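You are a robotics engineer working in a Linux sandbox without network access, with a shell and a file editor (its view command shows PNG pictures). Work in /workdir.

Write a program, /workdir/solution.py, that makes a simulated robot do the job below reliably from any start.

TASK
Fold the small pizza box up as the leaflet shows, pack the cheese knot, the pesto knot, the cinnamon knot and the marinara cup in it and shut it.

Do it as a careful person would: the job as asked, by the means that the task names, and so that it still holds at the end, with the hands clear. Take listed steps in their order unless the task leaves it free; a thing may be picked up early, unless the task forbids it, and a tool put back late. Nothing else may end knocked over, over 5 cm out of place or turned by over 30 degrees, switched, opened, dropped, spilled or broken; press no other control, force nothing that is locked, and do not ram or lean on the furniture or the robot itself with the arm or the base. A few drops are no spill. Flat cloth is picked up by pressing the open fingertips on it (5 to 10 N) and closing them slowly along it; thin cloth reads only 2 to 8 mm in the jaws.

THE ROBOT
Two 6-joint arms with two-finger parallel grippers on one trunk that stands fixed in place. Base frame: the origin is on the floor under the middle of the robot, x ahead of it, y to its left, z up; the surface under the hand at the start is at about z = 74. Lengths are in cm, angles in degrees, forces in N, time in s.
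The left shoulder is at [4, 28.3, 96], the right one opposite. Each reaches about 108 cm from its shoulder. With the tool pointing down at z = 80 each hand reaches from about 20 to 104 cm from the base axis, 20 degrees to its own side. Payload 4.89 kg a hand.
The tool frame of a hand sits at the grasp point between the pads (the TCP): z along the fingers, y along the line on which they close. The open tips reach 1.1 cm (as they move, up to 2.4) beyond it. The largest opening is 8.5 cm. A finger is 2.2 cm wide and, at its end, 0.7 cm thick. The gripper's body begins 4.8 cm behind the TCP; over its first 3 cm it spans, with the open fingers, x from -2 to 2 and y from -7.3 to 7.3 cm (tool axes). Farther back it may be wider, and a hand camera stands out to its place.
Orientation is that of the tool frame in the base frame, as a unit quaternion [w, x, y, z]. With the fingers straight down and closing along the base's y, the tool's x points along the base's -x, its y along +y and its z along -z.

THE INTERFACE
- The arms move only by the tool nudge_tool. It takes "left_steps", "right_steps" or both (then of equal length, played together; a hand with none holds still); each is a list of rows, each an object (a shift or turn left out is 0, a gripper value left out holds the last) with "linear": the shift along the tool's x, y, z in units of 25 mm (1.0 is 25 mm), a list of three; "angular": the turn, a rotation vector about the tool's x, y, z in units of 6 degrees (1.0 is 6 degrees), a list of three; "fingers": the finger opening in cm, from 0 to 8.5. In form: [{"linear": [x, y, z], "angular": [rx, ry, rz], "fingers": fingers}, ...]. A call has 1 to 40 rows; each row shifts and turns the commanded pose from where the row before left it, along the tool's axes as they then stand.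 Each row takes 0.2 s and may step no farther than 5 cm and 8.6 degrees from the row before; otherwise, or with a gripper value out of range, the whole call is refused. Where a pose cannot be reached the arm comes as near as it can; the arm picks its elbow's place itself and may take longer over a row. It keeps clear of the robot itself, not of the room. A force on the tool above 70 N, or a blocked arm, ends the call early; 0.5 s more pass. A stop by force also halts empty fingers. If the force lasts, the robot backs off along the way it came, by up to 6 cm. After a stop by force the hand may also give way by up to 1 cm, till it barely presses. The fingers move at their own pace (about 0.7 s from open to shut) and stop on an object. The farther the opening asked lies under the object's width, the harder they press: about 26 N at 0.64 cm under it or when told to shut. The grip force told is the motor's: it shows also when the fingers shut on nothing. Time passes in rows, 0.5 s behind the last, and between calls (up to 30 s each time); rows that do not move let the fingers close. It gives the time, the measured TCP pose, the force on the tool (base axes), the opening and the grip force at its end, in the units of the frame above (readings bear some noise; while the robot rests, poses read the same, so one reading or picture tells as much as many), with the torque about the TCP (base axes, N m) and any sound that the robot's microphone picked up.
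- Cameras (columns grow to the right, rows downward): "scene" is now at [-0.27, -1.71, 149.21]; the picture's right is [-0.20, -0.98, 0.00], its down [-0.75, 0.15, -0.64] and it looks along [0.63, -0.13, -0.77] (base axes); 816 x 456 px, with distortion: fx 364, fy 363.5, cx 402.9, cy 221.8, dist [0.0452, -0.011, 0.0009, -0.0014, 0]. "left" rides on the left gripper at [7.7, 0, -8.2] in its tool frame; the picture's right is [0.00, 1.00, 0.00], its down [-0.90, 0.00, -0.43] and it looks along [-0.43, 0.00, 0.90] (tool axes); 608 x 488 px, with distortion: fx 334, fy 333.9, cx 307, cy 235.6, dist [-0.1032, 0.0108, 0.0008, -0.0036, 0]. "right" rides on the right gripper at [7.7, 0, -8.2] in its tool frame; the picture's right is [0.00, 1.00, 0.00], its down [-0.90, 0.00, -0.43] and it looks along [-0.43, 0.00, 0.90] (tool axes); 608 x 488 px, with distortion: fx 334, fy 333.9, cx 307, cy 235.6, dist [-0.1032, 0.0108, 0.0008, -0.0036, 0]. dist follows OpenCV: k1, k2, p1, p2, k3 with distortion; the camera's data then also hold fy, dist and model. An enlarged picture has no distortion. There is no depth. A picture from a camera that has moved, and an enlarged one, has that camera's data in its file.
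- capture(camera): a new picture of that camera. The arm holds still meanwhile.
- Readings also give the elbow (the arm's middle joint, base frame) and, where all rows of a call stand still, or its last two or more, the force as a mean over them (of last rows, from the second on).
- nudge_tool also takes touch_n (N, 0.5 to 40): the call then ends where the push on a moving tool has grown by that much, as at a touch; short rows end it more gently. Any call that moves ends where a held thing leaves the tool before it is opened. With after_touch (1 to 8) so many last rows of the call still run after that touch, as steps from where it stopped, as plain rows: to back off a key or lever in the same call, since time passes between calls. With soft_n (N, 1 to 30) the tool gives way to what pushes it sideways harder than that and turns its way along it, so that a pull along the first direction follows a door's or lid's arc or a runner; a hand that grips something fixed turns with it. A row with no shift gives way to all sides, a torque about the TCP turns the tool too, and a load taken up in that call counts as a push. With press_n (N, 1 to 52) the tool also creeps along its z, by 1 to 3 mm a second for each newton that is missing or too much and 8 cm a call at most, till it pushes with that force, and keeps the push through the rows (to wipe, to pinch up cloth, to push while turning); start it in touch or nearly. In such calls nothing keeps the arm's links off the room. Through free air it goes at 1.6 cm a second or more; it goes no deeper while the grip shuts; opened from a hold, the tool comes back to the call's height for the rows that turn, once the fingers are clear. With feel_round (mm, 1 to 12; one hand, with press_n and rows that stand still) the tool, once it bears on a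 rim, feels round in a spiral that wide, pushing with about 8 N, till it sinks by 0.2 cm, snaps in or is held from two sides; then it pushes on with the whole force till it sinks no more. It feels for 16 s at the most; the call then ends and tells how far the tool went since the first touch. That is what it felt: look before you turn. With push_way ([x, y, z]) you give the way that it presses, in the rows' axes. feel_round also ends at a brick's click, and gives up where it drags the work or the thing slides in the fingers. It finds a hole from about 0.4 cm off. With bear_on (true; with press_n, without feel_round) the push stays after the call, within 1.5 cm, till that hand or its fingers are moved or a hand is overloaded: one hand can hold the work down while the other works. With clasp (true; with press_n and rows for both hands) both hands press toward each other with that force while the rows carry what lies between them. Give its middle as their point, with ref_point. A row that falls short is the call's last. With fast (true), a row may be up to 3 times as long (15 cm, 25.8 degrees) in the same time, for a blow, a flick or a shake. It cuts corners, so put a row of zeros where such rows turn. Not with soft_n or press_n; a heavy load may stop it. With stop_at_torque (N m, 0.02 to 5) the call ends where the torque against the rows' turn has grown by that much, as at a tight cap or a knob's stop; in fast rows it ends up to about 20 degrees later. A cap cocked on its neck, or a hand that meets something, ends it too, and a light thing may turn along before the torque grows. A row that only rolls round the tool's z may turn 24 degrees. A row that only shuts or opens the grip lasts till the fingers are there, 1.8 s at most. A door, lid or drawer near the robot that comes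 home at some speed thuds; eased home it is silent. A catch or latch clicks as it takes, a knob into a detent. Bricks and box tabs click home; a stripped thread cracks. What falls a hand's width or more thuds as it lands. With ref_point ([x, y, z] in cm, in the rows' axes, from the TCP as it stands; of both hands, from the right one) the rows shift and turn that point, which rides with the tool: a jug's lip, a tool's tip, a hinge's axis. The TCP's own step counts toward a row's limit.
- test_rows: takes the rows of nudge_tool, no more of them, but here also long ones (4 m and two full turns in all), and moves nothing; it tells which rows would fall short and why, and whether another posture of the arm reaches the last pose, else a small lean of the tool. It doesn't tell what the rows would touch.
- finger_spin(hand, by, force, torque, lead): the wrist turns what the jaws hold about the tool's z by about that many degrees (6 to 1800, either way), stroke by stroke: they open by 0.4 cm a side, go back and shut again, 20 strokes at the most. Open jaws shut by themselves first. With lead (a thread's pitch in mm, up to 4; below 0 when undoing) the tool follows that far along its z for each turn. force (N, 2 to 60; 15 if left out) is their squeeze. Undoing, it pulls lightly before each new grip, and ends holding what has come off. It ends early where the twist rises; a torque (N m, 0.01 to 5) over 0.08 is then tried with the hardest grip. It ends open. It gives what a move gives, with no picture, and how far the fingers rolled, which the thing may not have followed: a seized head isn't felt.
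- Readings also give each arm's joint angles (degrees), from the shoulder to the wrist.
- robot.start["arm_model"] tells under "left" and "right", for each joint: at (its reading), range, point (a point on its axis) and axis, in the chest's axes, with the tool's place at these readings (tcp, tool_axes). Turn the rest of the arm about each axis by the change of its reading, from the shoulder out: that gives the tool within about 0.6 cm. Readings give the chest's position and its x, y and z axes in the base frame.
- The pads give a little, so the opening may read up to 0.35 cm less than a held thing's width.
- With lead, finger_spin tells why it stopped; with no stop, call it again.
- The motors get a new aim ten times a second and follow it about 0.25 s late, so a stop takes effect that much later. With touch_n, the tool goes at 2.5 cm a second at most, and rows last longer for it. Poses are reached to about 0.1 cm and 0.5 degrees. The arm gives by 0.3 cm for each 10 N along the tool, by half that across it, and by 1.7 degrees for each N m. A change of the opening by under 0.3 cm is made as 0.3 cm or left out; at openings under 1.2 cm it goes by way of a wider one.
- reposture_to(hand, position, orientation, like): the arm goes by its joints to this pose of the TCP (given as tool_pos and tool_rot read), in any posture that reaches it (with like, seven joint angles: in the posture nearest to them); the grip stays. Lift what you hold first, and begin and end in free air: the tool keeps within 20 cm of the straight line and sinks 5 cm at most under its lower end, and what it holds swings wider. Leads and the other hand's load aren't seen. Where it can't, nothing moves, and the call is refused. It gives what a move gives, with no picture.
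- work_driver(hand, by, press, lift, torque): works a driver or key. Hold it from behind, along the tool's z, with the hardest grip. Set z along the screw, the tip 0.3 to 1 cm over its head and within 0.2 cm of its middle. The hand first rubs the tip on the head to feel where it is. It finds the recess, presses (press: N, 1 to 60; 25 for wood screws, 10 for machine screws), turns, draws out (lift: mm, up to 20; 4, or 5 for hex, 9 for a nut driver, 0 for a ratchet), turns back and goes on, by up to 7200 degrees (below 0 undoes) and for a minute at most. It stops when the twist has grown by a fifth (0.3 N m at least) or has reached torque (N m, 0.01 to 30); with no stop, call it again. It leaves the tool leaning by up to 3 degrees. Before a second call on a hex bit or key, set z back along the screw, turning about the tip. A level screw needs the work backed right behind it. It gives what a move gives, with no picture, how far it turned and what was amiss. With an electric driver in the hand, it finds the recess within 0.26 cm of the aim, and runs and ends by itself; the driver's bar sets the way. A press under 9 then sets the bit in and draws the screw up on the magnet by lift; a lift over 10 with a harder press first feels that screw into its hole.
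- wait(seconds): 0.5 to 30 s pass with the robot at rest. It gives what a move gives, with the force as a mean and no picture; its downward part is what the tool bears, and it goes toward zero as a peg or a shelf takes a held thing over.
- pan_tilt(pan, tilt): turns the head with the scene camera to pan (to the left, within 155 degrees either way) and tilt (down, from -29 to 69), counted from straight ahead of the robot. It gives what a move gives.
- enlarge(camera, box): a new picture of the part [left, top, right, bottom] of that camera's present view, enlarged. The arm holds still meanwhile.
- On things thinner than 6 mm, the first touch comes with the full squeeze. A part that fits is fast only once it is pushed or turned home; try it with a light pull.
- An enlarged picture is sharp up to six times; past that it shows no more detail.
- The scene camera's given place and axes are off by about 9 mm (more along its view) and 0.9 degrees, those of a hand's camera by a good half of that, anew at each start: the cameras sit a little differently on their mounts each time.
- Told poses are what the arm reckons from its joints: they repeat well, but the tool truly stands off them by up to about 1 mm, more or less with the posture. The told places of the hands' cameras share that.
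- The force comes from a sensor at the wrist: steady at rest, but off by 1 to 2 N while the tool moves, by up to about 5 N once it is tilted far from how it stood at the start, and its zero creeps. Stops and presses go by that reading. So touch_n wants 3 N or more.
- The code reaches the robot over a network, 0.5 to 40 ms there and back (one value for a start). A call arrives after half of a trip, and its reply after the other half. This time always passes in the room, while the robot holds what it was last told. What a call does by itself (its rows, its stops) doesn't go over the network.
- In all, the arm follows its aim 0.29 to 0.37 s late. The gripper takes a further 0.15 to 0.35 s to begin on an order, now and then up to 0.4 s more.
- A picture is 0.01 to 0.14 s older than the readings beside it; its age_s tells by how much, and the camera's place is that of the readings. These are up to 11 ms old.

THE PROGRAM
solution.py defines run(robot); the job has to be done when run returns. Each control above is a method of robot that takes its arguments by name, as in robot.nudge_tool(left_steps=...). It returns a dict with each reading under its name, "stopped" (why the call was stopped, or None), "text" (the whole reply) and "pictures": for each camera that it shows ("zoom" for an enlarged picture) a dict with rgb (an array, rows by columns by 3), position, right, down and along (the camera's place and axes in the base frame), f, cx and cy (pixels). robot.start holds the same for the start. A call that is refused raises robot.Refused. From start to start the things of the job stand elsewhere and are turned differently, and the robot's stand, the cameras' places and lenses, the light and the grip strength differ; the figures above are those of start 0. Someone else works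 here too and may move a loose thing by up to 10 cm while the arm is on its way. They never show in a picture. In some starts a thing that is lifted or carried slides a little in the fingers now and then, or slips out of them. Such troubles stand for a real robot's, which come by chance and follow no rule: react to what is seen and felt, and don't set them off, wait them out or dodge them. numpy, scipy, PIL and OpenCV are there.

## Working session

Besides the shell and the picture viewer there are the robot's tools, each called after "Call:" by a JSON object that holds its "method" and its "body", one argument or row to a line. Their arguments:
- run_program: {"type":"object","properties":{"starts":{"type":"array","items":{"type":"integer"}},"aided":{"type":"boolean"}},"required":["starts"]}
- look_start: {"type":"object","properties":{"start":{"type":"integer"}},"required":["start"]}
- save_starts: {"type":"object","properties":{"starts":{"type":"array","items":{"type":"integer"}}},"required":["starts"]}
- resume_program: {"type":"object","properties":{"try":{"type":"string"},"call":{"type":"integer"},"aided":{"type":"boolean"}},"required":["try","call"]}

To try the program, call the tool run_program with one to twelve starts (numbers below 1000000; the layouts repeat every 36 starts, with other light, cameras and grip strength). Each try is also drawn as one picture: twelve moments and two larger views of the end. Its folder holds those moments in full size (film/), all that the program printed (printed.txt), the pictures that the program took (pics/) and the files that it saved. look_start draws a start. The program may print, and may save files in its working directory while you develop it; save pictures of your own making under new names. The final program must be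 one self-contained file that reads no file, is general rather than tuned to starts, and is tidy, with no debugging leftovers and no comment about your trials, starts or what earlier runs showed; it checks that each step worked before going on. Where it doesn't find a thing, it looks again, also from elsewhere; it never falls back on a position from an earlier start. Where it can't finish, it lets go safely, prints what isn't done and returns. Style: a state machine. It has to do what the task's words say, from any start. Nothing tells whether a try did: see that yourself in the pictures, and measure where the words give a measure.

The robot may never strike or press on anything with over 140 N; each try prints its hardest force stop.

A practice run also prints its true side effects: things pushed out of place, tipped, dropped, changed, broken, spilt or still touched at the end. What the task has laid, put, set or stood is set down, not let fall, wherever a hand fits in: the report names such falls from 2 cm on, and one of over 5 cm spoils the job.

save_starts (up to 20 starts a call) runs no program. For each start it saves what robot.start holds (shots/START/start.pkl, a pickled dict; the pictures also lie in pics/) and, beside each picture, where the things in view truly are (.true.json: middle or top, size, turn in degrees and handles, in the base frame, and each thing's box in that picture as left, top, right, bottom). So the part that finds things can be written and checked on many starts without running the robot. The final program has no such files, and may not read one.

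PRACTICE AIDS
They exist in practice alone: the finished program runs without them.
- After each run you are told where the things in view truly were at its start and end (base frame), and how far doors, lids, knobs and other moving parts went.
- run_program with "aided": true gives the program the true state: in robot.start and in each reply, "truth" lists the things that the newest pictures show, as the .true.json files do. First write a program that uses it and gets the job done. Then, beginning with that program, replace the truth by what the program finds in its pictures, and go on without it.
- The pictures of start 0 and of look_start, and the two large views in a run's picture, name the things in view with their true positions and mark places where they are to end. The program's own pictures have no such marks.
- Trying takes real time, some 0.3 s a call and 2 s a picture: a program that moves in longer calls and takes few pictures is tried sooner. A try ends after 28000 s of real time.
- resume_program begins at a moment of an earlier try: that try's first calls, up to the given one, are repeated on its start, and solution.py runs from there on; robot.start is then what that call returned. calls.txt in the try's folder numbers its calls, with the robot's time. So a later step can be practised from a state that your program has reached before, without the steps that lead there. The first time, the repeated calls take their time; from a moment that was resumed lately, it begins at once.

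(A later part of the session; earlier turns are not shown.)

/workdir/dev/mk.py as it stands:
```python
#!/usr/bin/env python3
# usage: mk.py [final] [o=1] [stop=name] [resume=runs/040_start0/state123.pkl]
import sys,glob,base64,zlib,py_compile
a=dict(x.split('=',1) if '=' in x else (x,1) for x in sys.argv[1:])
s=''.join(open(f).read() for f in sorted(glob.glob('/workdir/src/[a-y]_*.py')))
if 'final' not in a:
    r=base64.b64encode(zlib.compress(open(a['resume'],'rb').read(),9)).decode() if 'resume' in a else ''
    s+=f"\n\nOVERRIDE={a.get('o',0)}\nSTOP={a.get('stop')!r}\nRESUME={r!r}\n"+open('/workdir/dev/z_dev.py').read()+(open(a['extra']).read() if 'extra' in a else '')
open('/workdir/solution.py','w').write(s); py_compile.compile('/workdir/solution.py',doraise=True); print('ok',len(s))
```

```bash
cd /workdir; cat src/g_job.py
```

```text
# ----------------------------------------------------------------------------------- the job

REST = {**dict.fromkeys(SIDES, 90), **dict.fromkeys(EARS + WINGS, 93), 'flap': 68}
LID = ('back wall', 'lid')
TABS = 2
GRIPS = dict(zip(THINGS, ((4.85, 0.08), (4.85, 0.08), (4.85, 0.03), (4.75, 0.3))))  # first opening, step


class Job(Sight):
    """The state machine: each state is a method that acts, checks and returns the next state."""
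    TRIES, TROUBLES, STATES = 6, 16, 170

    def __init__(self, robot):
        super().__init__(robot)
        self.places, self.views, self.done, self.failures = {}, [], set(), defaultdict(list)
        self.groups, self.task = make_tasks(self.places), None
        self.skills = {**dict.fromkeys(SIDES + WINGS + ('flap',), self.fold_panel),
                       **dict.fromkeys(EARS, self.fold_ear), **dict.fromkeys(THINGS, self.pack),
                       'front wall': self.crease_front, 'inner wall': self.roll_front,
                       'lift': self.lift_lid, 'raise': self.raise_lid, 'shut': self.shut}

    def run(self):
        state, troubles = self.find_blank, 0
        for _ in range(self.STATES):
            try:
                state = state()
            except (Trouble, self.robot.Refused) as trouble:
                print(f'{state.__name__.replace("_", " ")}: {trouble}')
                if state in self.skills.values():
                    self.failures[self.task.name] += [self.box.pose] * (1 + isinstance(trouble, Blocked))
                troubles += 1
                state = self.recover if troubles <= self.TROUBLES else None
            if state is None:
                break
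        if self.pending():
            print('Not done:', ', '.join(task.name for group in self.pending() for task in group))
            with suppress(Trouble, self.robot.Refused):
                self.let_go()

    # ------------------------------------------------------------------------------- surveying

    def find_blank(self):
        """Look the table over for the flat blank, then set both cameras right by it."""
        self.room, self.box, self.views = Room(), Box(), []
        under = {hand: self.aim[hand].p * (1, 1, 0) + TABLE * UP for hand in HANDS}
        for ahead, aside in ((-8, 0), (25, 0), (-5, 35), (25, 35)):
            for hand in HANDS:
                focus = under[hand] + (ahead, aside * ARMS[hand].side, 0)
                self.views += self.view_of(focus, 52, [180], [hand])
            box, score = search_box(self.views, Box()) if ahead > 0 and self.views else (None, 0)
            if score > 0.45:
                break
        else:
            raise Trouble('the blank is not to be seen')
        close = []
        for hand in HANDS:
            for y, turns in ((-3, (0, 30, -30)), (7, (90, 270, 60, 240)), (18, (180, 150, 210))):
                close += self.view_of(box.world([0, y, 0]), 42, box.pose[2] + A(turns), [hand])
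        learn_colours(close, box)
        self.views += close
        self.box, share, _ = fit_box(self.views, box, slide=(3, 5), calibrate=True,
                                     reaches=(20, 14, 8, 5, 3, 3))
        if share < 0.7:
            raise Trouble('the blank does not show plainly')
        return self.find_tray

    def find_tray(self):
        """Look closer at whatever may be the knots and the cup, then chart the table."""
        found = [find_things(view) for view in self.views]
        hints = [knot[0] for knots, _ in found for knot in knots] + [cup for _, cups in found for cup in cups]
        while hints:
            crowd = max(([hint for hint in hints if norm(hint - middle) < 13] for middle in hints), key=len)
            focus = A([*np.mean(crowd, 0), TABLE])
            for yaws in ((180, 150, 210), (90, 270, 120, 240)):
                for view in self.view_of(focus, 39, yaws):
                    self.places.update(name_things(*find_things(view)) or {})
                    if self.places:
                        self.room.chart(self.views + [view], self.box, tray_under(self.places))
                        return self.choose
            hints = [hint for hint in hints if norm(hint - focus[:2]) > 13]
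        raise Trouble('the knots and the cup are not to be seen')

    # -------------------------------------------------------------------------------- deciding

    def pending(self):
        """The groups of steps that are still to do."""
        groups = [[task for task in group if task.name not in self.done] for group in self.groups]
        return [group for group in groups if group]

    def margin(self, task, box):
        """How well a pose of the box suits a step; not at all where that step has failed twice."""
        failed = sum(box.is_near(pose, 5) for pose in self.failures[task.name])
        return -9 if failed > 1 else task.margin(self.room, box)

    def choose(self):
        """Take up a next step that can be done where the box lies, or have the box moved."""
        if not self.pending() or max(map(len, self.failures.values()), default=0) > self.TRIES:
            return None
        self.places.update({name: self.box.world([*slot, 0])[:2] for name, slot in zip(THINGS, SLOTS)
                            if name in self.done})
        group = self.pending()[0]
        margins = [self.margin(task, self.box) for task in group]
        if max(margins) < 0.4:
            return self.slide_box
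        self.task = group[np.argmax(margins)]
        return self.skills[self.task.name]

    def judge(self, worked):
        """Note how the present step came out."""
        if worked:
            self.done.add(self.task.name)
        else:
            self.failures[self.task.name].append(self.box.pose)
        return self.choose

    def let_go(self):
        """Open the fingers a little and lift both hands, the one that presses harder last."""
        self.settle(*HANDS)
        hands = sorted(HANDS, key=lambda hand: self.read(hand, 'force')[2])
        for hand in hands:
            if self.read(hand, 'opening') > 0.15 and self.tip(hand)[2] < 25:
                self.stay(hand, min(8.5, self.read(hand, 'opening') + 2))
        for hand in hands * 2:
            try:
                self.rise(hand)
            except Trouble:
                with suppress(Trouble):
                    self.make_room(hand)

    def recover(self):
        self.let_go()
        if not self.places:
            return self.find_blank
        name = self.task.name if self.task else None
        self.inspect(FRONT if name in FRONT and not self.locked else (name,) if name in REST else
                     LID if name in ('lift', 'raise', 'shut') else ())
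        return self.choose

    def slide_box(self):
        """Slide the box towards a pose where the next steps can be done, as far as one grip goes."""
        groups = self.pending()
        demands = [lambda box: max(self.margin(task, box) for task in groups[0])]
        demands += [partial(self.margin, task) for group in groups for task in group]
        pinching = max(self.box.folds[name] for name in SIDES) > 70
        path = Moves(self.room, self.box, pinching).best(self.box, demands)
        if path is None:
            raise Trouble('there is no place for the next step')
        before, fingers = self.box, 3 * pinching
        for hand, p, R in plan_slides(self.room, self.box, path)[:6]:
            over = p - 10 * R[..., 2]
            sweep = ARMS[hand].balls(ARMS[hand].solve(np.r_[p, over], np.r_[R, R])[0], 3)
            with suppress(Blocked):
                self.travel({hand: Pose(over[0], R[0], fingers)}, sweep=sweep)
                break
        else:
            raise Trouble('no hand reaches the box')
        self.locate(hand)
        grip = Pose(self.box.world(before.local(p[0])), self.box.axes @ before.axes.T @ R[0])
        if pinching:
            self.feel_along(hand, [shifted(grip, -5 * grip.R[:, 2]), grip])
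            self.stay(hand, 0)
            self.go(hand, list(map(Pose, p[1:], R[1:])), step=1.5, turn=3, rest=1)
        else:
            self.land(hand, grip)
            self.stay(hand, **self.pressing(hand, 11))
            self.go(hand, [shifted(self.aim[hand], each - p[0]) for each in p[1:]], step=1.2, rest=1,
                    **self.pressing(hand, 11))
        self.box = self.box.at(path[len(p) - 1])
        self.stay(hand, fingers)
        self.rise(hand)
        self.inspect()
        return self.choose

    # --------------------------------------------------------------------------------- folding

    def take_stance(self, force, fingers=0):
        """Bring both hands over their places and have one of them hold the box down."""
        _, worker, way, hold = self.task.stance(self.room, self.box)
        self.travel({worker: self.at(*way[0], fingers), OTHER[worker]: self.at(*hold[1], 0)})
        self.locate(*HANDS)
        self.land(OTHER[worker], self.at(*hold[0]))
        self.stay(OTHER[worker], rest=6, bear_on=True, **self.pressing(OTHER[worker], force))
        return worker, way

    def stand_off(self, worker):
        self.rise(worker)
        self.rise(OTHER[worker])

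    def peel(self, hand, R, crease, out, reach, force, lift, curl=()):
        """Lift a panel's edge off the table by friction, unless it stands up enough to give way."""
        def at(out_by, height):
            return self.at(crease + out * (out_by + 1.1) + UP * height, R)

        def resistance():
            return (self.read(hand, 'force') - unloaded) @ self.box.axes @ out

        self.feel_along(hand, [at(reach + 0.9, 9), at(reach + 0.9, 0.6)])
        self.stay(hand, rest=2)
        unloaded = self.read(hand, 'force')
        heights = np.cumsum(np.minimum(0.08 * 1.18 ** np.arange(40), 0.45))
        heights = heights[heights < reach * sin(lift)]
        for wanted, low in ((force, 0.03), (1.1 * force, -0.02), (1.2 * force, -0.07)):
            self.settle(hand)
            self.go(hand, [at(reach + 0.5, low)], step=0.4)
            push = wanted / 24
            for _ in range(5):
                self.go(hand, [at(reach - push, low)], step=0.15, rest=2)
                if resistance() > 0.93 * wanted:
                    break
                push += min((wanted - resistance()) / 18, 0.6)
            else:
                if resistance() < 6:
                    return
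                raise Trouble('the box gives way')
            shift = (self.tip(hand) - crease) @ out - 1.1 - reach
            self.box, push = self.box.at(self.box.pose + self.box.axes @ out * shift), push + shift
            self.go(hand, list(map(at, np.sqrt(reach ** 2 - heights ** 2) - push, heights)), step=1)
            lifted = resistance() > 2.5
            if lifted and curl:
                self.go(hand, [at(*curl)], step=0.3, rest=3)
            self.go(hand, [at(reach + 0.8, self.tip(hand)[2]), at(reach + 0.8, 0.2)], step=1.5)
            if lifted:
                return
        raise Trouble('the edge slips off the fingers')

    def overfold(self):
        """How far to bend the present panel so that it springs back to where it should rest."""
        name = self.task.name
        short = REST[name] - self.box.folds[name] if self.box.folds[name] > 40 else 0
        return OVERFOLD[name] + np.clip(short / 0.62, 0, 6)

    def judge_fold(self, focus):
        name = self.task.name
        self.box = self.box.folded({name: REST[name]})
        self.inspect((name,), focus)
        return self.judge(self.box.folds[name] > REST[name] - 8 - 3 * len(self.failures[name]))

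    def fold_panel(self):
        """Fold up a side, a wing or the flap, past upright so that it stays standing."""
        name, top = self.task.name, self.overfold()
        panel, reach = BLANK[name], width(name)
        hand, way = self.take_stance(44)
        R, out, along = way[0][1], heading(panel.out), heading(panel.out + 90)
        crease = panel.hinge * (1, 1, 0)
        if self.box.folds[name] < 30:
            self.peel(hand, R, crease, out, reach, 26, 38)
        else:
            self.feel_along(hand, [self.at(way[1][0] + UP, R)])
        shift = (way[-1][0] - crease) @ along
        edge = crease + out * reach + along * shift
        approach = [edge + out * by + UP * height for by, height in ((2, 0.5), (1.8, 0.12), (0.4, 0.12))]
        self.go(hand, [self.at(tip, R) for tip in approach], step=1)
        path = [self.at(tip, R) for tip in over_path(name, top, shift)]
        self.go(hand, path, step=1, rest=20)
        self.go(hand, path[:-14:-3] + [shifted(path[-13], self.box.axes @ (2 * out + UP))], step=1.5)
        self.stand_off(hand)
        self.judge_fold((0, 0) if name in SIDES else (0, 22))
        if self.box.folds[name] > 60:
            self.box = self.box.folded({ear: -32 for ear in EARS if BLANK[ear].parent == name})
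        return self.choose

    def fold_ear(self):
        """Sweep an ear round its crease, past square so that it stays turned in."""
        name, top = self.task.name, self.overfold()
        hand, ((_, R), *_) = self.take_stance(20)
        path = [self.at(tip, R) for tip in ear_path(name, R, top)]
        self.feel_along(hand, [shifted(path[0], 6 * UP), path[0]])
        self.go(hand, path, step=2, rest=14)
        self.go(hand, path[:6:-2], step=2)
        self.go(hand, [self.at(tip, R) for tip in side_push(name, R)[:3]], step=1.2, rest=3)
        self.go(hand, [self.at(side_push(name, R)[3], R)])
        self.stand_off(hand)
        return self.judge_fold((0, 0))

    def crease_front(self):
        """Push the front wall upright and bend its inner wall over; both spring part of the way back."""
        hand, ((_, R), *_, (_, last)) = self.take_stance(35)
        if self.box.corners('inner wall')[:, 2].max() > TABLE + 1.3:
            self.feel_along(hand, [self.at((0, -22, 9), R), self.at((0, -22, 0.5), R)])
        else:
            self.peel(hand, R, A([0, -9.65, 0]), -Y, 10.5, 13, 20, curl=(7.7, 4.5))
        path = [self.at(*pose) for pose in front_path(R, angle_between(R, last))]
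        self.go(hand, path, step=1.3, rest=8)
        self.go(hand, [self.at(tip, last) for tip in ((0, -7, 6), (0, -12, 7), (0, -16, 10))], step=1.2)
        self.stand_off(hand)
        self.box = self.box.folded(CREASED)
        self.inspect(FRONT, (0, 4))
        creased = self.box.folds['wall top'] + self.box.folds['inner wall'] > 45
        if creased and self.box.folds['front wall'] > 35:
            self.box = self.box.folded(CREASED)
        return self.judge(creased)

    def roll_over(self, hand, R):
        """Stand the front wall up with one finger, then pinch its inner wall down behind the ears."""
        def astride(y, z, opening, tilt=0):
            return self.at((0, y, z) - rot(X, tilt)[:, 1] * opening / 2, rot(X, tilt) @ R, opening)

        self.feel_along(hand, [astride(-18, 9, 4.5, 20), astride(-18, 3.8, 4.5, 20)])
        standing_up = ((-13.5, 3.8), (-10.5, 5.3), (-9, 5.7), (-5.8, 5.5))
        self.go(hand, [astride(y, z, 4.5, 20) for y, z in standing_up], step=0.6)
        self.go(hand, [astride(-5.9, 4.6, 5.2)], turn=3)
        self.go(hand, [astride(-5.9, 4.3, 5.2)], step=0.5)
        for y, z, opening in ((-5.9, 4.0, 4.2), (-6.2, 3.0, 3.7), (-7.0, 2.6, 2.9)):
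            self.go(hand, [astride(y, z, opening)], rest=2)
        for lean, y, z in ((8, -7.0, 2.3), (16, -6.9, 1.8), (24, -6.9, 1.3), (30, -7.0, 1.05)):
            tip, tilt, opening = wall_pinch(lean, y, z)
            self.go(hand, [self.at(tip, tilt @ R, opening)], turn=3, rest=2)
        for y in (-7.7, -8.4, -9.3):
            tip, tilt, opening = wall_pinch(30, y, 1.05)
            self.go(hand, [self.at(tip, tilt @ R, opening - 0.7)], rest=4)
        self.stay(hand, 5)
        self.go(hand, [self.at((0, -9.15, 6.5), R)], step=1)
        self.box = self.box.folded(dict.fromkeys(FRONT, 90))

    def roll_front(self):
        """Roll the front wall over the ears, press till its tabs click and gauge its thickness."""
        hand, way = self.take_stance(20, fingers=4.5)
        R = way[-2][1]
        if self.box.folds['front wall'] < 80:
            self.roll_over(hand, R)
        self.go(hand, [self.at((0, -9.15, HOVER), R)])
        self.stay(hand, 0)
        self.settle(hand)
        for y in (-9.0, -8.6, -9.4):
            self.feel_along(hand, [self.at((0, y, 6.5), R)])
            self.go(hand, [self.at((0, y, 4.1), R)], step=0.5, rest=2)
            self.go(hand, [self.at((0, -9.2, 6.5), R)])
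            if self.clicks >= TABS:
                break
        self.stay(hand, 3)
        self.feel_along(hand, [self.at((0, -9.2, 3), R)])
        self.stay(hand, 0, rest=4)
        thickness = self.read(hand, 'opening')
        self.stay(hand, 3)
        self.stand_off(hand)
        locked = 0.6 < thickness < 1.4 and (self.clicks >= TABS or self.failures['inner wall'])
        if locked:
            self.box, self.locked = self.box.folded(WALLED), tuple(WALLED)
        elif self.failures['inner wall']:
            self.done.remove('front wall')
        self.inspect(() if locked else FRONT, (0, 0))
        return self.judge(locked)

    def swing(self):
        """How far the lid's edge stands up from the table, as an angle about the back wall's foot."""
        _, y, z = lid_point(*(self.box.folds[name] for name in LID))
        return azimuth((y - 9.65, z))

    def lift_lid(self):
        """Lift the lid by its flap so that its creases give and it stays off the table."""
        hand, way = self.take_stance(20, fingers=4.5)
        yaw, (tip, R) = azimuth(way[0][1][:, 0]), way[1]
        self.feel_along(hand, [self.at(tip + (0, 0.7, 6), R), self.at(tip + (0, 0.7, 0), R)])
        self.go(hand, [self.at(tip, R, 0)], rest=4)
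        path = [self.at(*flap_grip(swing, yaw)) for swing in range(5, 70, 5)]
        self.go(hand, path, rest=3)
        self.go(hand, path[:3:-1])
        self.stay(hand, 4)
        self.go(hand, [shifted(path[4], -5 * path[4].R[:, 2])])
        self.box = self.box.folded({'back wall': 15, 'lid': 5})
        self.stand_off(hand)
        self.inspect(LID, (0, 16))
        return self.judge(self.swing() > 6)

    def swing_up(self, hand):
        """Get a fingertip under the lid's edge and swing the lid upright."""
        self.feel_along(hand, [self.at(BEHIND_LID + 14 * UP, down(90)), self.at(BEHIND_LID, down(90))])
        swings = (9, 14, 20, 26, 32, 40, 50, 60, 70, 80, 90)
        self.go(hand, [self.at(lid_arc(swing), down(90)) for swing in swings], step=1.5)

    def raise_lid(self):
        """Stand the back wall up against the ears; the lid then leans back, open."""
        hand, _ = self.take_stance(20)
        self.swing_up(hand)
        self.go(hand, [self.at(tip, BACK_PUSH) for tip in TO_BACK_WALL], step=1.5, rest=5)
        self.go(hand, [self.at(tip, BACK_PUSH) for tip in FROM_BACK_WALL], step=2)
        self.box = self.box.folded({'back wall': 30, 'lid': 5})
        self.stand_off(hand)
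        self.inspect(LID, (0, 12))
        return self.judge(self.swing() > 12)

    def shut(self):
        """Swing the lid over, tuck its flap in behind the front wall and press it home."""
        hand, _ = self.take_stance(10)
        tucker = OTHER[hand]

        def push(*swings):
            return [self.at(*lid_push(swing)) for swing in swings]

        def tuck(y, z):
            return self.at(A([0, y, z]) + 1.1 * TUCK[:, 0], TUCK)

        self.swing_up(hand)
        self.go(hand, push(100, 110, 120, 128), step=1)
        self.go(tucker, [tuck(-8.6, 7.5), tuck(-12.3, 8)], rest=1)
        self.settle(tucker)
        self.go(hand, push(135, 140, 145, 150, 155, 160, 164), step=1)
        self.go(tucker, [tuck(-7.6, 8)], step=0.7, rest=1)
        self.go_together({hand: push(166, 168, 170, 172),
                          tucker: [tuck(-7.6 - 0.15 * k, 8 - 0.38 * k) for k in (1, 2, 3, 4)]})
        self.go(tucker, [tuck(-11, 7), tuck(-16, 14)])
        self.go(hand, push(180, 185), step=0.4, rest=4, touch_n=25)
        self.go(hand, push(165), step=0.5)
        self.box = self.box.folded({'back wall': 90, 'lid': 90, 'flap': 90})
        self.rise(hand, 20)
        self.rise(tucker, 20)
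        self.inspect(LID, (0, 0))
        return self.judge(self.box.folds['back wall'] > 80 and self.box.folds['lid'] > 84)

    # --------------------------------------------------------------------------------- packing

    def spot(self, view):
        """Note where a view shows the things to be; tells if the one to pack is among them."""
        knots, cups = find_things(view)
        sought, knots = self.task.name, [middle for middle, _ in knots]
        names, middles = (THINGS[:3], knots) if sought in THINGS[:3] else (THINGS[3:], cups)
        if middles:
            gaps = norm(A([self.places[name] for name in names])[:, None] - A(middles))
            for row, column in zip(*linear_sum_assignment(np.minimum(gaps, 30) ** 2)):
                if names[row] == sought and gaps[row, column] < 25:
                    self.places[sought] = middles[column]
                    return True
        return False

    def seek(self):
        """Look for the thing to pack from above its last place."""
        focus = A([*self.places[self.task.name], TABLE])
        for yaws, distance in (((180, 150, 210, 120, 240), 32), ((90, 270, 60, 300), 42), ((0, 30, 330), 42)):
            if any(map(self.spot, self.view_of(focus, distance, yaws))):
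                return
        raise Trouble(f'the {self.task.name} is not to be seen')

    def floor_under(self, place):
        """The height of what a thing stands on: the box's base, the tray or the table."""
        point = A([*place, TABLE])
        return CARD if abs(self.box.local(point)).max() < 9 else 0.4 * (self.room.lookup(point)[2] < -1)

    def close_softly(self, hand):
        """Narrow the fingers bit by bit, each time from wider open, until they just hold."""
        first, step = GRIPS[self.task.name]
        for opening in np.arange(first, 3.8, -step):
            self.go(hand, [self.aim[hand]._replace(fingers=fingers) for fingers in (5.45, opening)], rest=3)
            forces = [self.read(hand, 'grasp_force')]
            while forces[0] > 0.3 and len(forces) < 3:
                self.stay(hand, rest=1)
                forces.append(self.read(hand, 'grasp_force'))
            if np.mean(forces) > 0.8:
                return
        raise Trouble('there is nothing between the fingers')

    def carries(self, hand):
        """Whether the thing is still between the fingers, by their force or else by a look."""
        if self.read(hand, 'grasp_force') > 0.4:
            return True
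        view, pose = self.picture(hand), self.pose(hand)
        points = pose.p + A([(x, y, 0.8) for x in (0, 1) for y in (-1, 0, 1)]) @ pose.R.T
        return doughy(view.read(view.colour, view.project(points))[:, :2] - view.camera.table).mean() > 0.5

    def carry(self, hand, path):
        """Take the held thing along a path and lower it at the end; tells if it stayed in the fingers."""
        for first in [0, *range(1, len(path) - 1, 8)]:
            leg = path[first:min(first + 8, len(path) - 1)] if first else path[:1]
            self.go(hand, leg, step=2, rest=2)
            if not self.carries(hand):
                self.places[self.task.name] = leg[len(leg) // 2].p[:2]
                return False
        slips = self.slips
        if self.go(hand, [shifted(path[-1], 1.5 * UP)], step=1, touch_n=6) and self.tip(hand)[2] > 3:
            raise Trouble('the thing meets something on its way down')
        held = self.slips == slips
        self.go(hand, path[-1:], step=0.4, rest=1, touch_n=5)
        self.places[self.task.name] = path[-1].p[:2]
        return held

    def pack(self):
        """Take the next thing gently, carry it low into the box and set it down in its slot."""
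        name, slot = self.task.name, self.task.slot
        _, hand, first, then, lean = self.task.reach(self.room, self.box)

        def grips(feet, back=0):
            yaws = np.linspace(first, then, len(feet))
            return [Pose(*gripping(foot, yaw, lean, back)) for foot, yaw in zip(feet, yaws)]

        expected, target = self.places[name], self.box.world([*slot, CARD + 0.05])
        line = grips(np.linspace([*expected, TABLE + 6], target, 6)) + grips([target + HOVER * UP] * 2)[1:]
        sweep = ARMS[hand].balls(A([ARMS[hand].solve(p, R)[0] for p, R, _ in line]), 7)
        self.travel({hand: grips([A([*expected, TABLE])], 10.3)[0]._replace(fingers=7)}, sweep=sweep)
        if not self.spot(self.picture(hand)):
            self.seek()
            return self.choose
        place = self.places[name]
        if norm(place - expected) > 1.5:
            return self.choose
        grip, = grips([A([*place, TABLE + self.floor_under(place)])])
        self.feel_along(hand, [shifted(grip, -7 * grip.R[:, 2]), grip])
        self.close_softly(hand)
        path = grips([*carry_path(self.box, place, target[:2]), target])
        try:
            set_down = self.carry(hand, path)
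        except Trouble:
            set_down, reached = False, norm(A([pose.p for pose in path[:-1]]) - self.pose(hand).p).argmin()
            self.carry(hand, path[reached::-1] + [grip])
        self.stay(hand, self.read(hand, 'opening') + 1.3)
        self.rise(hand)
        if not any(map(self.spot, self.inspect(focus=(0, 0)))):
            self.seek()
        return self.judge(set_down and norm(self.box.local(A([*self.places[name], TABLE]))[:2] - slot) < 1.5)


def run(robot):
    Job(robot).run()
```

```bash
cd /workdir; python3 dev/mk.py final; cp solution.py dev/final_v2.py; awk 'length>110' solution.py | wc -l; grep -n -i "truth\|pickle\|open(\|debug\|TODO\|trial\|start [0-9]" solution.py; python3 -m pyflakes solution.py 2>&1 | head; sed -n 1,60p solution.py
```

```text
ok 99576
0
519:            trials = product(*(np.arange(a, b + 1, step) for a, b in zip(low, high)))
520:            trials = [[box.folds[name] for name in names], [90] * len(names), *trials]
523:                best = max(trials, key=lambda folds: likeness(guess.folded(dict(zip(names, folds)))))
524:                trials = [best, *np.clip(best + step * around, low, high)]
python3.13: No module named pyflakes
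"""Fold a small pizza box, pack three knots and a sauce cup into it and shut it.

Lengths are in cm, angles in degrees, forces in N. The box frame has its origin on the table
under the middle of the box's base, x towards its right side, y towards its lid and z up.
"""
import heapq
import re
from collections import defaultdict, namedtuple
from contextlib import suppress
from functools import lru_cache, partial
from itertools import groupby, product

import cv2
import numpy as np
from scipy import ndimage, sparse
from scipy.optimize import linear_sum_assignment
from scipy.sparse.csgraph import dijkstra
from scipy.spatial.transform import Rotation

A = np.array
X, Y, UP = np.eye(3)
TABLE = 74.0
HANDS = ('left', 'right')
OTHER = {'left': 'right', 'right': 'left'}


class Trouble(Exception):
    """A step did not work out as it should."""


class Blocked(Trouble):
    """There is no free way for the arms; nothing has moved."""


# ---------------------------------------------------------------------------------- geometry

def sin(degrees):
    return np.sin(np.radians(degrees))


def cos(degrees):
    return np.cos(np.radians(degrees))


def dot(a, b):
    return (a * b).sum(-1)


def norm(v):
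    return np.linalg.norm(v, axis=-1)


def unit(v):
    return v / (norm(v)[..., None] + 1e-12)


def wrap(degrees):
    return (degrees + 180) % 360 - 180
```

Call:
{"method": "run_program", "body": {
  "starts": [400,401,402,403,404,405,406,407,408,409,410,411]
}}

```text
start 400: the program ran to its end; ended at 1078 s after 463 calls; force stops 0; side effects: none; picture: runs/067_start400/film.png
truly, at the start (base frame, cm): small pizza box middle [79.4, -19.2, 74.1], turned 178.0 degrees; cheese knot middle [72.0, 12.1, 75.7], turned 6.0 degrees; small pizza box inside top [79.4, -19.4, 74.3], turned 178.0 degrees; pesto knot middle [80.4, 12.9, 75.7], turned 56.0 degrees; cinnamon knot middle [71.2, 20.5, 75.7], turned 106.0 degrees; marinara cup middle [79.6, 21.3, 75.7], turned 6.0 degrees; small pizza box right back ear middle [67.3, -31.0, 74.1], turned to 0.0 degrees (shut 90.0, open 0.0); small pizza box right side middle [67.7, -18.8, 74.1], turned to 0.0 degrees (shut 90.0, open 0.0); small pizza box right lid wing middle [67.9, -43.1, 74.1], turned to 0.0 degrees (shut 90.0, open 0.0); small pizza box right front ear middle [68.1, -6.6, 74.1], turned to -0.0 degrees (shut 90.0, open 0.0); small pizza box back wall middle [79.0, -31.4, 74.1], turned to -0.0 degrees (shut 90.0, open 0.0); order tray middle [75.8, 16.7, 74.6], turned 6.0 degrees; small pizza box lid middle [78.6, -43.1, 74.1], turned to 0.0 degrees (shut 90.0, open 0.0); small pizza box front wall middle [79.8, -7.0, 74.1], turned to -0.0 degrees (shut 90.0, open 0.0); small pizza box wall top middle [79.8, -4.1, 74.1], turned to -0.0 degrees (shut 90.0, open 0.0); small pizza box inner wall middle [79.9, -1.3, 74.1], turned to -0.0 degrees (shut 90.0, open 0.0)
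truly, at the end (base frame, cm): small pizza box middle [74.0, -10.3, 74.1], turned 155.0 degrees; cheese knot middle [69.2, -12.1, 75.6], turned -2.0 degrees; small pizza box inside top [73.9, -10.5, 74.3], turned 155.0 degrees; pesto knot middle [75.7, -14.9, 75.6], turned 48.0 degrees; cinnamon knot middle [72.3, -5.9, 75.6], turned 98.0 degrees; marinara cup middle [78.5, -8.8, 75.6], turned -5.0 degrees; small pizza box wall top middle [77.9, -1.9, 79.2], turned to 92.5 degrees (shut 90.0, open 0.0); small pizza box front wall middle [78.1, -1.5, 76.7], turned to 89.5 degrees (shut 90.0, open 0.0); small pizza box inner wall middle [77.8, -2.2, 76.7], turned to 86.7 degrees (shut 90.0, open 0.0); small pizza box lid middle [73.7, -10.9, 78.9], turned to 93.9 degrees (shut 90.0, open 0.0); small pizza box lid flap middle [77.6, -2.6, 76.5], turned to 86.0 degrees (shut 90.0, open 0.0); order tray middle [75.8, 16.7, 74.6], turned 6.0 degrees; small pizza box right lid wing middle [66.0, -7.0, 76.9], turned to 90.2 degrees (shut 90.0, open 0.0); small pizza box right side middle [65.7, -6.5, 76.7], turned to 90.2 degrees (shut 90.0, open 0.0); small pizza box right back ear middle [64.5, -16.0, 76.7], turned to 93.2 degrees (shut 90.0, open 0.0); small pizza box back wall middle [69.9, -19.2, 76.7], turned to 88.2 degrees (shut 90.0, open 0.0)
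truly, parts that move: small pizza box right back ear turns from 90 (shut) to 0 (open) degrees: 0 at the start, -69 to 165 on the way, 93.2 at the end; small pizza box right side turns from 90 (shut) to 0 (open) degrees: 0 at the start, 0 to 158 on the way, 90.2 at the end; small pizza box right lid wing turns from 90 (shut) to 0 (open) degrees: 0 at the start, 0 to 155.8 on the way, 90.2 at the end; small pizza box right front ear turns from 90 (shut) to 0 (open) degrees: -0 at the start, -69 to 166.6 on the way, 89.6 at the end; small pizza box back wall turns from 90 (shut) to 0 (open) degrees: -0 at the start, -2.1 to 90.5 on the way, 88.2 at the end; small pizza box lid turns from 90 (shut) to 0 (open) degrees: 0 at the start, 0 to 93.9 on the way, 93.9 at the end; small pizza box front wall turns from 90 (shut) to 0 (open) degrees: -0 at the start, -0 to 90.4 on the way, 89.5 at the end; small pizza box wall top turns from 90 (shut) to 0 (open) degrees: -0 at the start, -0.1 to 97.4 on the way, 92.5 at the end

start 401: the program ran to its end; ended at 1089 s after 465 calls; force stops 0; side effects: none; picture: runs/067_start401/film.png
truly, at the start (base frame, cm): small pizza box middle [78.0, -23.2, 74.1], turned 166.0 degrees; cheese knot middle [82.9, 13.8, 75.7], turned -44.0 degrees; small pizza box inside top [77.9, -23.4, 74.3], turned 166.0 degrees; pesto knot middle [89.0, 8.0, 75.7], turned 6.0 degrees; cinnamon knot middle [88.7, 19.8, 75.7], turned 56.0 degrees; marinara cup middle [94.8, 14.1, 75.7], turned -44.0 degrees; small pizza box back wall middle [75.0, -35.1, 74.1], turned to -0.0 degrees (shut 90.0, open 0.0); small pizza box right back ear middle [63.7, -32.2, 74.1], turned to 0.0 degrees (shut 90.0, open 0.0); small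 pizza box right side middle [66.6, -20.4, 74.1], turned to 0.0 degrees (shut 90.0, open 0.0); small pizza box lid middle [72.2, -46.4, 74.1], turned to 0.0 degrees (shut 90.0, open 0.0); small pizza box left back ear middle [86.4, -37.8, 74.1], turned to 0.0 degrees (shut 90.0, open 0.0); small pizza box right lid wing middle [61.7, -44.2, 74.1], turned to 0.0 degrees (shut 90.0, open 0.0); small pizza box left side middle [89.3, -26.0, 74.1], turned to 0.0 degrees (shut 90.0, open 0.0); small pizza box left lid wing middle [82.5, -49.3, 74.1], turned to 0.0 degrees (shut 90.0, open 0.0); small pizza box front wall middle [80.9, -11.3, 74.1], turned to -0.0 degrees (shut 90.0, open 0.0); order tray middle [88.8, 13.9, 74.6], turned -44.0 degrees
truly, at the end (base frame, cm): small pizza box middle [78.4, -11.7, 74.1], turned 164.0 degrees; cheese knot middle [74.2, -14.2, 75.6], turned -38.0 degrees; small pizza box inside top [78.4, -11.9, 74.3], turned 164.0 degrees; pesto knot middle [80.9, -16.0, 75.6], turned 11.0 degrees; cinnamon knot middle [76.3, -7.6, 75.6], turned 62.0 degrees; marinara cup middle [82.7, -9.4, 75.6], turned -42.0 degrees; small pizza box wall top middle [80.9, -2.7, 79.3], turned to 88.2 degrees (shut 90.0, open 0.0); small pizza box front wall middle [81.0, -2.4, 76.7], turned to 89.4 degrees (shut 90.0, open 0.0); small pizza box inner wall middle [80.8, -3.1, 76.8], turned to 91.0 degrees (shut 90.0, open 0.0); small pizza box lid flap middle [80.7, -3.5, 76.5], turned to 87.3 degrees (shut 90.0, open 0.0); order tray middle [88.8, 13.9, 74.6], turned -44.0 degrees; small pizza box lid middle [78.3, -12.3, 78.9], turned to 92.8 degrees (shut 90.0, open 0.0); small pizza box right lid wing middle [70.0, -9.7, 76.9], turned to 91.0 degrees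 (shut 90.0, open 0.0); small pizza box right side middle [69.6, -9.3, 76.7], turned to 90.7 degrees (shut 90.0, open 0.0); small pizza box right back ear middle [69.9, -18.9, 76.7], turned to 92.2 degrees (shut 90.0, open 0.0); small pizza box back wall middle [75.8, -21.1, 76.7], turned to 89.3 degrees (shut 90.0, open 0.0)
truly, parts that move: small pizza box back wall turns from 90 (shut) to 0 (open) degrees: -0 at the start, -0.1 to 90.6 on the way, 89.3 at the end; small pizza box right back ear turns from 90 (shut) to 0 (open) degrees: 0 at the start, -68.7 to 163.6 on the way, 92.2 at the end; small pizza box right side turns from 90 (shut) to 0 (open) degrees: 0 at the start, 0 to 157.9 on the way, 90.7 at the end; small pizza box lid turns from 90 (shut) to 0 (open) degrees: 0 at the start, -1.5 to 92.8 on the way, 92.8 at the end; small pizza box left back ear turns from 90 (shut) to 0 (open) degrees: 0 at the start, -71 to 165.2 on the way, 93.1 at the end; small pizza box right lid wing turns from 90 (shut) to 0 (open) degrees: 0 at the start, 0 to 157.1 on the way, 91 at the end; small pizza box left side turns from 90 (shut) to 0 (open) degrees: 0 at the start, 0 to 158.6 on the way, 91.3 at the end; small pizza box left lid wing turns from 90 (shut) to 0 (open) degrees: 0 at the start, 0 to 158.7 on the way, 92.1 at the end

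start 402: the program ran to its end; ended at 1099 s after 469 calls; force stops 0; side effects: none; picture: runs/067_start402/film.png
truly, at the start (base frame, cm): small pizza box middle [71.8, -9.4, 74.1], turned -118.0 degrees; cheese knot middle [43.9, 20.3, 75.7], turned -73.0 degrees; small pizza box inside top [72.0, -9.5, 74.3], turned -118.0 degrees; pesto knot middle [46.4, 12.3, 75.7], turned -23.0 degrees; cinnamon knot middle [52.0, 22.7, 75.7], turned 27.0 degrees; marinara cup middle [54.4, 14.7, 75.7], turned -73.0 degrees; order tray middle [49.2, 17.5, 74.6], turned -73.0 degrees; small pizza box right front ear middle [55.5, -14.0, 74.1], turned to -0.0 degrees (shut 90.0, open 0.0); small pizza box wall top middle [58.5, -2.3, 74.1], turned to -0.0 degrees (shut 90.0, open 0.0); small pizza box front wall middle [61.1, -3.7, 74.1], turned to -0.0 degrees (shut 90.0, open 0.0); small pizza box inner wall middle [56.0, -1.0, 74.1], turned to -0.0 degrees (shut 90.0, open 0.0); small pizza box right side middle [66.3, -19.8, 74.1], turned to 0.0 degrees (shut 90.0, open 0.0); small pizza box left front ear middle [66.6, 6.7, 74.1], turned to -0.0 degrees (shut 90.0, open 0.0); small pizza box left side middle [77.4, 0.9, 74.1], turned to 0.0 degrees (shut 90.0, open 0.0); small pizza box right back ear middle [77.1, -25.5, 74.1], turned to 0.0 degrees (shut 90.0, open 0.0); small pizza box back wall middle [82.6, -15.2, 74.1], turned to -0.0 degrees (shut 90.0, open 0.0)
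truly, at the end (base frame, cm): small pizza box inside top [65.8, -3.2, 74.3], turned -152.0 degrees; small pizza box lid middle [66.0, -3.6, 79.3], turned to 92.2 degrees (shut 90.0, open 0.0); small pizza box right lid wing middle [58.2, -7.4, 77.3], turned to 91.1 degrees (shut 90.0, open 0.0); small pizza box wall top middle [61.3, 5.2, 79.3], turned to 88.4 degrees (shut 90.0, open 0.0); small pizza box right side middle [57.6, -7.3, 76.7], turned to 90.3 degrees (shut 90.0, open 0.0); small pizza box lid flap middle [61.7, 4.5, 77.2], turned to 87.5 degrees (shut 90.0, open 0.0); small pizza box inner wall middle [61.5, 4.9, 76.8], turned to 90.8 degrees (shut 90.0, open 0.0); small pizza box front wall middle [61.2, 5.5, 76.7], turned to 89.4 degrees (shut 90.0, open 0.0); small pizza box back wall middle [70.3, -11.6, 76.7], turned to 87.7 degrees (shut 90.0, open 0.0); small pizza box left lid wing middle [73.5, 0.7, 77.3], turned to 91.4 degrees (shut 90.0, open 0.0); small pizza box left side middle [73.8, 1.3, 76.7], turned to 90.1 degrees (shut 90.0, open 0.0); order tray middle [49.2, 17.5, 74.6], turned -73.0 degrees
truly, parts that move: small pizza box right front ear turns from 90 (shut) to 0 (open) degrees: -0 at the start, -70.1 to 166.2 on the way, 89.6 at the end; small pizza box wall top turns from 90 (shut) to 0 (open) degrees: -0 at the start, -0.1 to 97.2 on the way, 88.4 at the end; small pizza box front wall turns from 90 (shut) to 0 (open) degrees: -0 at the start, -0 to 90.5 on the way, 89.4 at the end; small pizza box inner wall turns from 90 (shut) to 0 (open) degrees: -0 at the start, -0 to 108.9 on the way, 90.8 at the end; small pizza box right side turns from 90 (shut) to 0 (open) degrees: 0 at the start, 0 to 158.3 on the way, 90.3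 at the end; small pizza box left front ear turns from 90 (shut) to 0 (open) degrees: -0 at the start, -66.7 to 162.3 on the way, 89.6 at the end; small pizza box left side turns from 90 (shut) to 0 (open) degrees: 0 at the start, 0 to 157.4 on the way, 90.1 at the end; small pizza box right back ear turns from 90 (shut) to 0 (open) degrees: 0 at the start, -70.1 to 163.7 on the way, 91.4 at the end

start 403: the program ran to its end; ended at 1126 s after 466 calls; force stops 0; side effects: none; picture: runs/067_start403/film.png
truly, at the start (base frame, cm): small pizza box middle [50.4, -53.0, 74.1], turned -170.0 degrees; cheese knot middle [62.0, -10.8, 75.7], turned 176.0 degrees; small pizza box inside top [50.5, -53.1, 74.3], turned -170.0 degrees; pesto knot middle [53.7, -10.2, 75.7], turned -134.0 degrees; cinnamon knot middle [61.5, -19.1, 75.7], turned -84.0 degrees; marinara cup middle [53.1, -18.6, 75.7], turned 176.0 degrees; small pizza box right front ear middle [36.8, -43.0, 74.1], turned to -0.0 degrees (shut 90.0, open 0.0); small pizza box right side middle [38.9, -55.0, 74.1], turned to 0.0 degrees (shut 90.0, open 0.0); small pizza box front wall middle [48.3, -40.9, 74.1], turned to -0.0 degrees (shut 90.0, open 0.0); small pizza box wall top middle [47.8, -38.1, 74.1], turned to -0.0 degrees (shut 90.0, open 0.0); small pizza box inner wall middle [47.3, -35.3, 74.1], turned to -0.0 degrees (shut 90.0, open 0.0); order tray middle [57.6, -14.7, 74.6], turned 176.0 degrees; small pizza box right back ear middle [41.1, -67.0, 74.1], turned to 0.0 degrees (shut 90.0, open 0.0); small pizza box left front ear middle [59.8, -38.8, 74.1], turned to -0.0 degrees (shut 90.0, open 0.0); small pizza box back wall middle [52.6, -65.0, 74.1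], turned to -0.0 degrees (shut 90.0, open 0.0); small pizza box left side middle [62.0, -50.9, 74.1], turned to 0.0 degrees (shut 90.0, open 0.0)
truly, at the end (base frame, cm): small pizza box middle [43.4, -42.3, 74.1], turned -151.0 degrees; cheese knot middle [42.3, -47.0, 75.6], turned -174.0 degrees; small pizza box inside top [43.5, -42.5, 74.3], turned -151.0 degrees; pesto knot middle [48.0, -43.7, 75.6], turned -124.0 degrees; cinnamon knot middle [39.0, -41.0, 75.6], turned -73.0 degrees; marinara cup middle [44.9, -37.8, 75.6], turned 171.0 degrees; small pizza box wall top middle [38.9, -34.1, 79.2], turned to 92.7 degrees (shut 90.0, open 0.0); small pizza box front wall middle [38.7, -33.8, 76.7], turned to 89.5 degrees (shut 90.0, open 0.0); small pizza box inner wall middle [39.0, -34.5, 76.7], turned to 86.5 degrees (shut 90.0, open 0.0); small pizza box lid flap middle [39.3, -34.8, 76.5], turned to 86.2 degrees (shut 90.0, open 0.0); small pizza box lid middle [43.7, -42.9, 78.9], turned to 93.7 degrees (shut 90.0, open 0.0); small pizza box left lid wing middle [51.1, -38.4, 76.9], turned to 91.7 degrees (shut 90.0, open 0.0); small pizza box left side middle [51.3, -37.9, 76.7], turned to 91.4 degrees (shut 90.0, open 0.0); small pizza box left back ear middle [53.3, -47.3, 76.6], turned to 93.2 degrees (shut 90.0, open 0.0); small pizza box back wall middle [48.1, -50.8, 76.7], turned to 88.4 degrees (shut 90.0, open 0.0); small pizza box right lid wing middle [36.0, -46.8, 76.9], turned to 90.7 degrees (shut 90.0, open 0.0)
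truly, parts that move: small pizza box right front ear turns from 90 (shut) to 0 (open) degrees: -0 at the start, -74.5 to 162.9 on the way, 89.6 at the end; small pizza box right side turns from 90 (shut) to 0 (open) degrees: 0 at the start, 0 to 159.7 on the way, 90.7 at the end; small pizza box front wall turns from 90 (shut) to 0 (open) degrees: -0 at the start, -0.2 to 90.2 on the way, 89.5 at the end; small pizza box wall top turns from 90 (shut) to 0 (open) degrees: -0 at the start, -0 to 97.1 on the way, 92.7 at the end; small pizza box inner wall turns from 90 (shut) to 0 (open) degrees: -0 at the start, -0 to 107 on the way, 86.5 at the end; small pizza box right back ear turns from 90 (shut) to 0 (open) degrees: 0 at the start, -74.4 to 166.4 on the way, 94 at the end; small pizza box left front ear turns from 90 (shut) to 0 (open) degrees: -0 at the start, -71.5 to 165.8 on the way, 89.6 at the end; small pizza box back wall turns from 90 (shut) to 0 (open) degrees: -0 at the start, -0.7 to 90.6 on the way, 88.4 at the end

start 404: the program ran to its end; ended at 1114 s after 465 calls; force stops 0; side effects: none; picture: runs/067_start404/film.png
truly, at the start (base frame, cm): small pizza box middle [70.2, -12.4, 74.1], turned -145.0 degrees; cheese knot middle [61.0, 28.8, 75.7], turned -161.0 degrees; small pizza box inside top [70.3, -12.6, 74.3], turned -145.0 degrees; pesto knot middle [53.0, 26.1, 75.7], turned -111.0 degrees; cinnamon knot middle [63.7, 20.9, 75.7], turned -61.0 degrees; marinara cup middle [55.8, 18.2, 75.7], turned -161.0 degrees; order tray middle [58.4, 23.5, 74.6], turned -161.0 degrees; small pizza box right front ear middle [53.6, -9.2, 74.1], turned to -0.0 degrees (shut 90.0, open 0.0); small pizza box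 right side middle [60.6, -19.2, 74.1], turned to -0.0 degrees (shut 90.0, open 0.0); small pizza box front wall middle [63.1, -2.5, 74.1], turned to -0.0 degrees (shut 90.0, open 0.0); small pizza box wall top middle [61.5, -0.1, 74.1], turned to -0.0 degrees (shut 90.0, open 0.0); small pizza box inner wall middle [59.8, 2.2, 74.1], turned to 0.0 degrees (shut 90.0, open 0.0); small pizza box right back ear middle [67.7, -29.1, 74.1], turned to 0.0 degrees (shut 90.0, open 0.0); small pizza box back wall middle [77.3, -22.4, 74.1], turned to -0.0 degrees (shut 90.0, open 0.0); small pizza box left front ear middle [72.7, 4.3, 74.1], turned to -0.0 degrees (shut 90.0, open 0.0); small pizza box left side middle [79.8, -5.7, 74.1], turned to 0.0 degrees (shut 90.0, open 0.0)
truly, at the end (base frame, cm): small pizza box inside top [75.5, 2.7, 74.3], turned -164.0 degrees; small pizza box lid middle [75.6, 2.3, 78.9], turned to 92.0 degrees (shut 90.0, open 0.0); small pizza box wall top middle [73.0, 11.8, 79.3], turned to 87.7 degrees (shut 90.0, open 0.0); small pizza box right lid wing middle [67.2, 0.3, 76.9], turned to 90.7 degrees (shut 90.0, open 0.0); small pizza box right side middle [66.7, 0.4, 76.7], turned to 90.6 degrees (shut 90.0, open 0.0); small pizza box inner wall middle [73.1, 11.5, 76.8], turned to 91.5 degrees (shut 90.0, open 0.0); small pizza box back wall middle [78.1, -6.5, 76.7], turned to 90.0 degrees (shut 90.0, open 0.0); small pizza box lid flap middle [73.2, 11.1, 76.5], turned to 88.2 degrees (shut 90.0, open 0.0); small pizza box front wall middle [72.9, 12.1, 76.7], turned to 89.4 degrees (shut 90.0, open 0.0); small pizza box left lid wing middle [83.9, 4.9, 76.9], turned to 90.9 degrees (shut 90.0, open 0.0); small pizza box left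 side middle [84.3, 5.3, 76.7], turned to 89.4 degrees (shut 90.0, open 0.0); order tray middle [58.4, 23.5, 74.6], turned -161.0 degrees; box leaflet middle [100.4, 19.7, 87.3], turned -36.0 degrees
truly, parts that move: small pizza box right front ear turns from 90 (shut) to 0 (open) degrees: -0 at the start, -69.9 to 163.8 on the way, 89.6 at the end; small pizza box right side turns from 90 (shut) to 0 (open) degrees: -0 at the start, -0 to 158.3 on the way, 90.6 at the end; small pizza box front wall turns from 90 (shut) to 0 (open) degrees: -0 at the start, -0 to 90.3 on the way, 89.4 at the end; small pizza box wall top turns from 90 (shut) to 0 (open) degrees: -0 at the start, -0 to 97.4 on the way, 87.7 at the end; small pizza box inner wall turns from 90 (shut) to 0 (open) degrees: 0 at the start, 0 to 110.7 on the way, 91.5 at the end; small pizza box right back ear turns from 90 (shut) to 0 (open) degrees: 0 at the start, -69.9 to 165.4 on the way, 93.3 at the end; small pizza box back wall turns from 90 (shut) to 0 (open) degrees: -0 at the start, -0.4 to 90.5 on the way, 90 at the end; small pizza box left front ear turns from 90 (shut) to 0 (open) degrees: -0 at the start, -61.6 to 161.2 on the way, 89.6 at the end

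start 405: the program ran to its end; ended at 1173 s after 483 calls; force stops 0; side effects: none; picture: runs/067_start405/film.png
truly, at the start (base frame, cm): small pizza box middle [36.6, -57.8, 74.1], turned -178.0 degrees; cheese knot middle [49.4, -16.8, 75.7], turned 156.0 degrees; small pizza box inside top [36.6, -58.0, 74.3], turned -178.0 degrees; pesto knot middle [41.7, -13.3, 75.7], turned -154.0 degrees; cinnamon knot middle [45.9, -24.4, 75.7], turned -104.0 degrees; marinara cup middle [38.3, -21.0, 75.7], turned 156.0 degrees; small pizza box left side middle [48.3, -57.4, 74.1], turned to 0.0 degrees (shut 90.0, open 0.0); order tray middle [43.8, -18.9, 74.6], turned 156.0 degrees; small pizza box left front ear middle [47.8, -45.2, 74.1], turned to -0.0 degrees (shut 90.0, open 0.0); small pizza box front wall middle [36.1, -45.6, 74.1], turned to -0.0 degrees (shut 90.0, open 0.0); small pizza box left back ear middle [48.7, -69.6, 74.1], turned to 0.0 degrees (shut 90.0, open 0.0); small pizza box back wall middle [37.0, -70.1, 74.1], turned to -0.0 degrees (shut 90.0, open 0.0); small pizza box wall top middle [36.0, -42.7, 74.1], turned to -0.0 degrees (shut 90.0, open 0.0); small pizza box right side middle [24.9, -58.3, 74.1], turned to 0.0 degrees (shut 90.0, open 0.0); small pizza box inner wall middle [35.9, -39.9, 74.1], turned to 0.0 degrees (shut 90.0, open 0.0); small pizza box right front ear middle [24.4, -46.0, 74.1], turned to -0.0 degrees (shut 90.0, open 0.0)
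truly, at the end (base frame, cm): small pizza box middle [44.5, -51.1, 74.1], turned 160.0 degrees; cheese knot middle [40.1, -53.6, 75.6], turned 160.0 degrees; small pizza box inside top [44.5, -51.3, 74.3], turned 160.0 degrees; pesto knot middle [46.4, -55.8, 75.6], turned -150.0 degrees; cinnamon knot middle [42.1, -46.8, 75.6], turned -100.0 degrees; marinara cup middle [48.8, -49.6, 75.6], turned 149.0 degrees; small pizza box wall top middle [47.8, -42.3, 79.3], turned to 90.4 degrees (shut 90.0, open 0.0); small pizza box front wall middle [47.9, -42.0, 76.7], turned to 89.4 degrees (shut 90.0, open 0.0); small pizza box lid flap middle [47.5, -43.1, 77.1], turned to 87.6 degrees (shut 90.0, open 0.0); small pizza box inner wall middle [47.7, -42.7, 76.7], turned to 88.8 degrees (shut 90.0, open 0.0); small pizza box lid middle [44.3, -51.7, 79.2], turned to 92.2 degrees (shut 90.0, open 0.0); small pizza box left lid wing middle [52.5, -54.5, 77.2], turned to 90.9 degrees (shut 90.0, open 0.0); small pizza box left side middle [53.1, -54.3, 76.7], turned to 90.0 degrees (shut 90.0, open 0.0); small pizza box left back ear middle [47.2, -62.0, 76.7], turned to 91.9 degrees (shut 90.0, open 0.0); order tray middle [43.8, -18.9, 74.6], turned 156.0 degrees; small pizza box back wall middle [41.1, -60.2, 76.7], turned to 88.0 degrees (shut 90.0, open 0.0)
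truly, parts that move: small pizza box left side turns from 90 (shut) to 0 (open) degrees: 0 at the start, 0 to 158.7 on the way, 90 at the end; small pizza box left front ear turns from 90 (shut) to 0 (open) degrees: -0 at the start, -71.3 to 165.1 on the way, 89.6 at the end; small pizza box front wall turns from 90 (shut) to 0 (open) degrees: -0 at the start, -0 to 90.5 on the way, 89.4 at the end; small pizza box left back ear turns from 90 (shut) to 0 (open) degrees: 0 at the start, -71.3 to 162.9 on the way, 91.9 at the end; small pizza box back wall turns from 90 (shut) to 0 (open) degrees: -0 at the start, -1.1 to 90.6 on the way, 88 at the end; small pizza box wall top turns from 90 (shut) to 0 (open) degrees: -0 at the start, -0.1 to 97.4 on the way, 90.4 at the end; small pizza box right side turns from 90 (shut) to 0 (open) degrees: 0 at the start, 0 to 159.1 on the way, 90.8 at the end; small pizza box inner wall turns from 90 (shut) to 0 (open) degrees: 0 at the start, 0 to 107.6 on the way, 88.8 at the end

start 406: the program ran to its end; ended at 1100 s after 467 calls; force stops 0; side effects: none; picture: runs/067_start406/film.png
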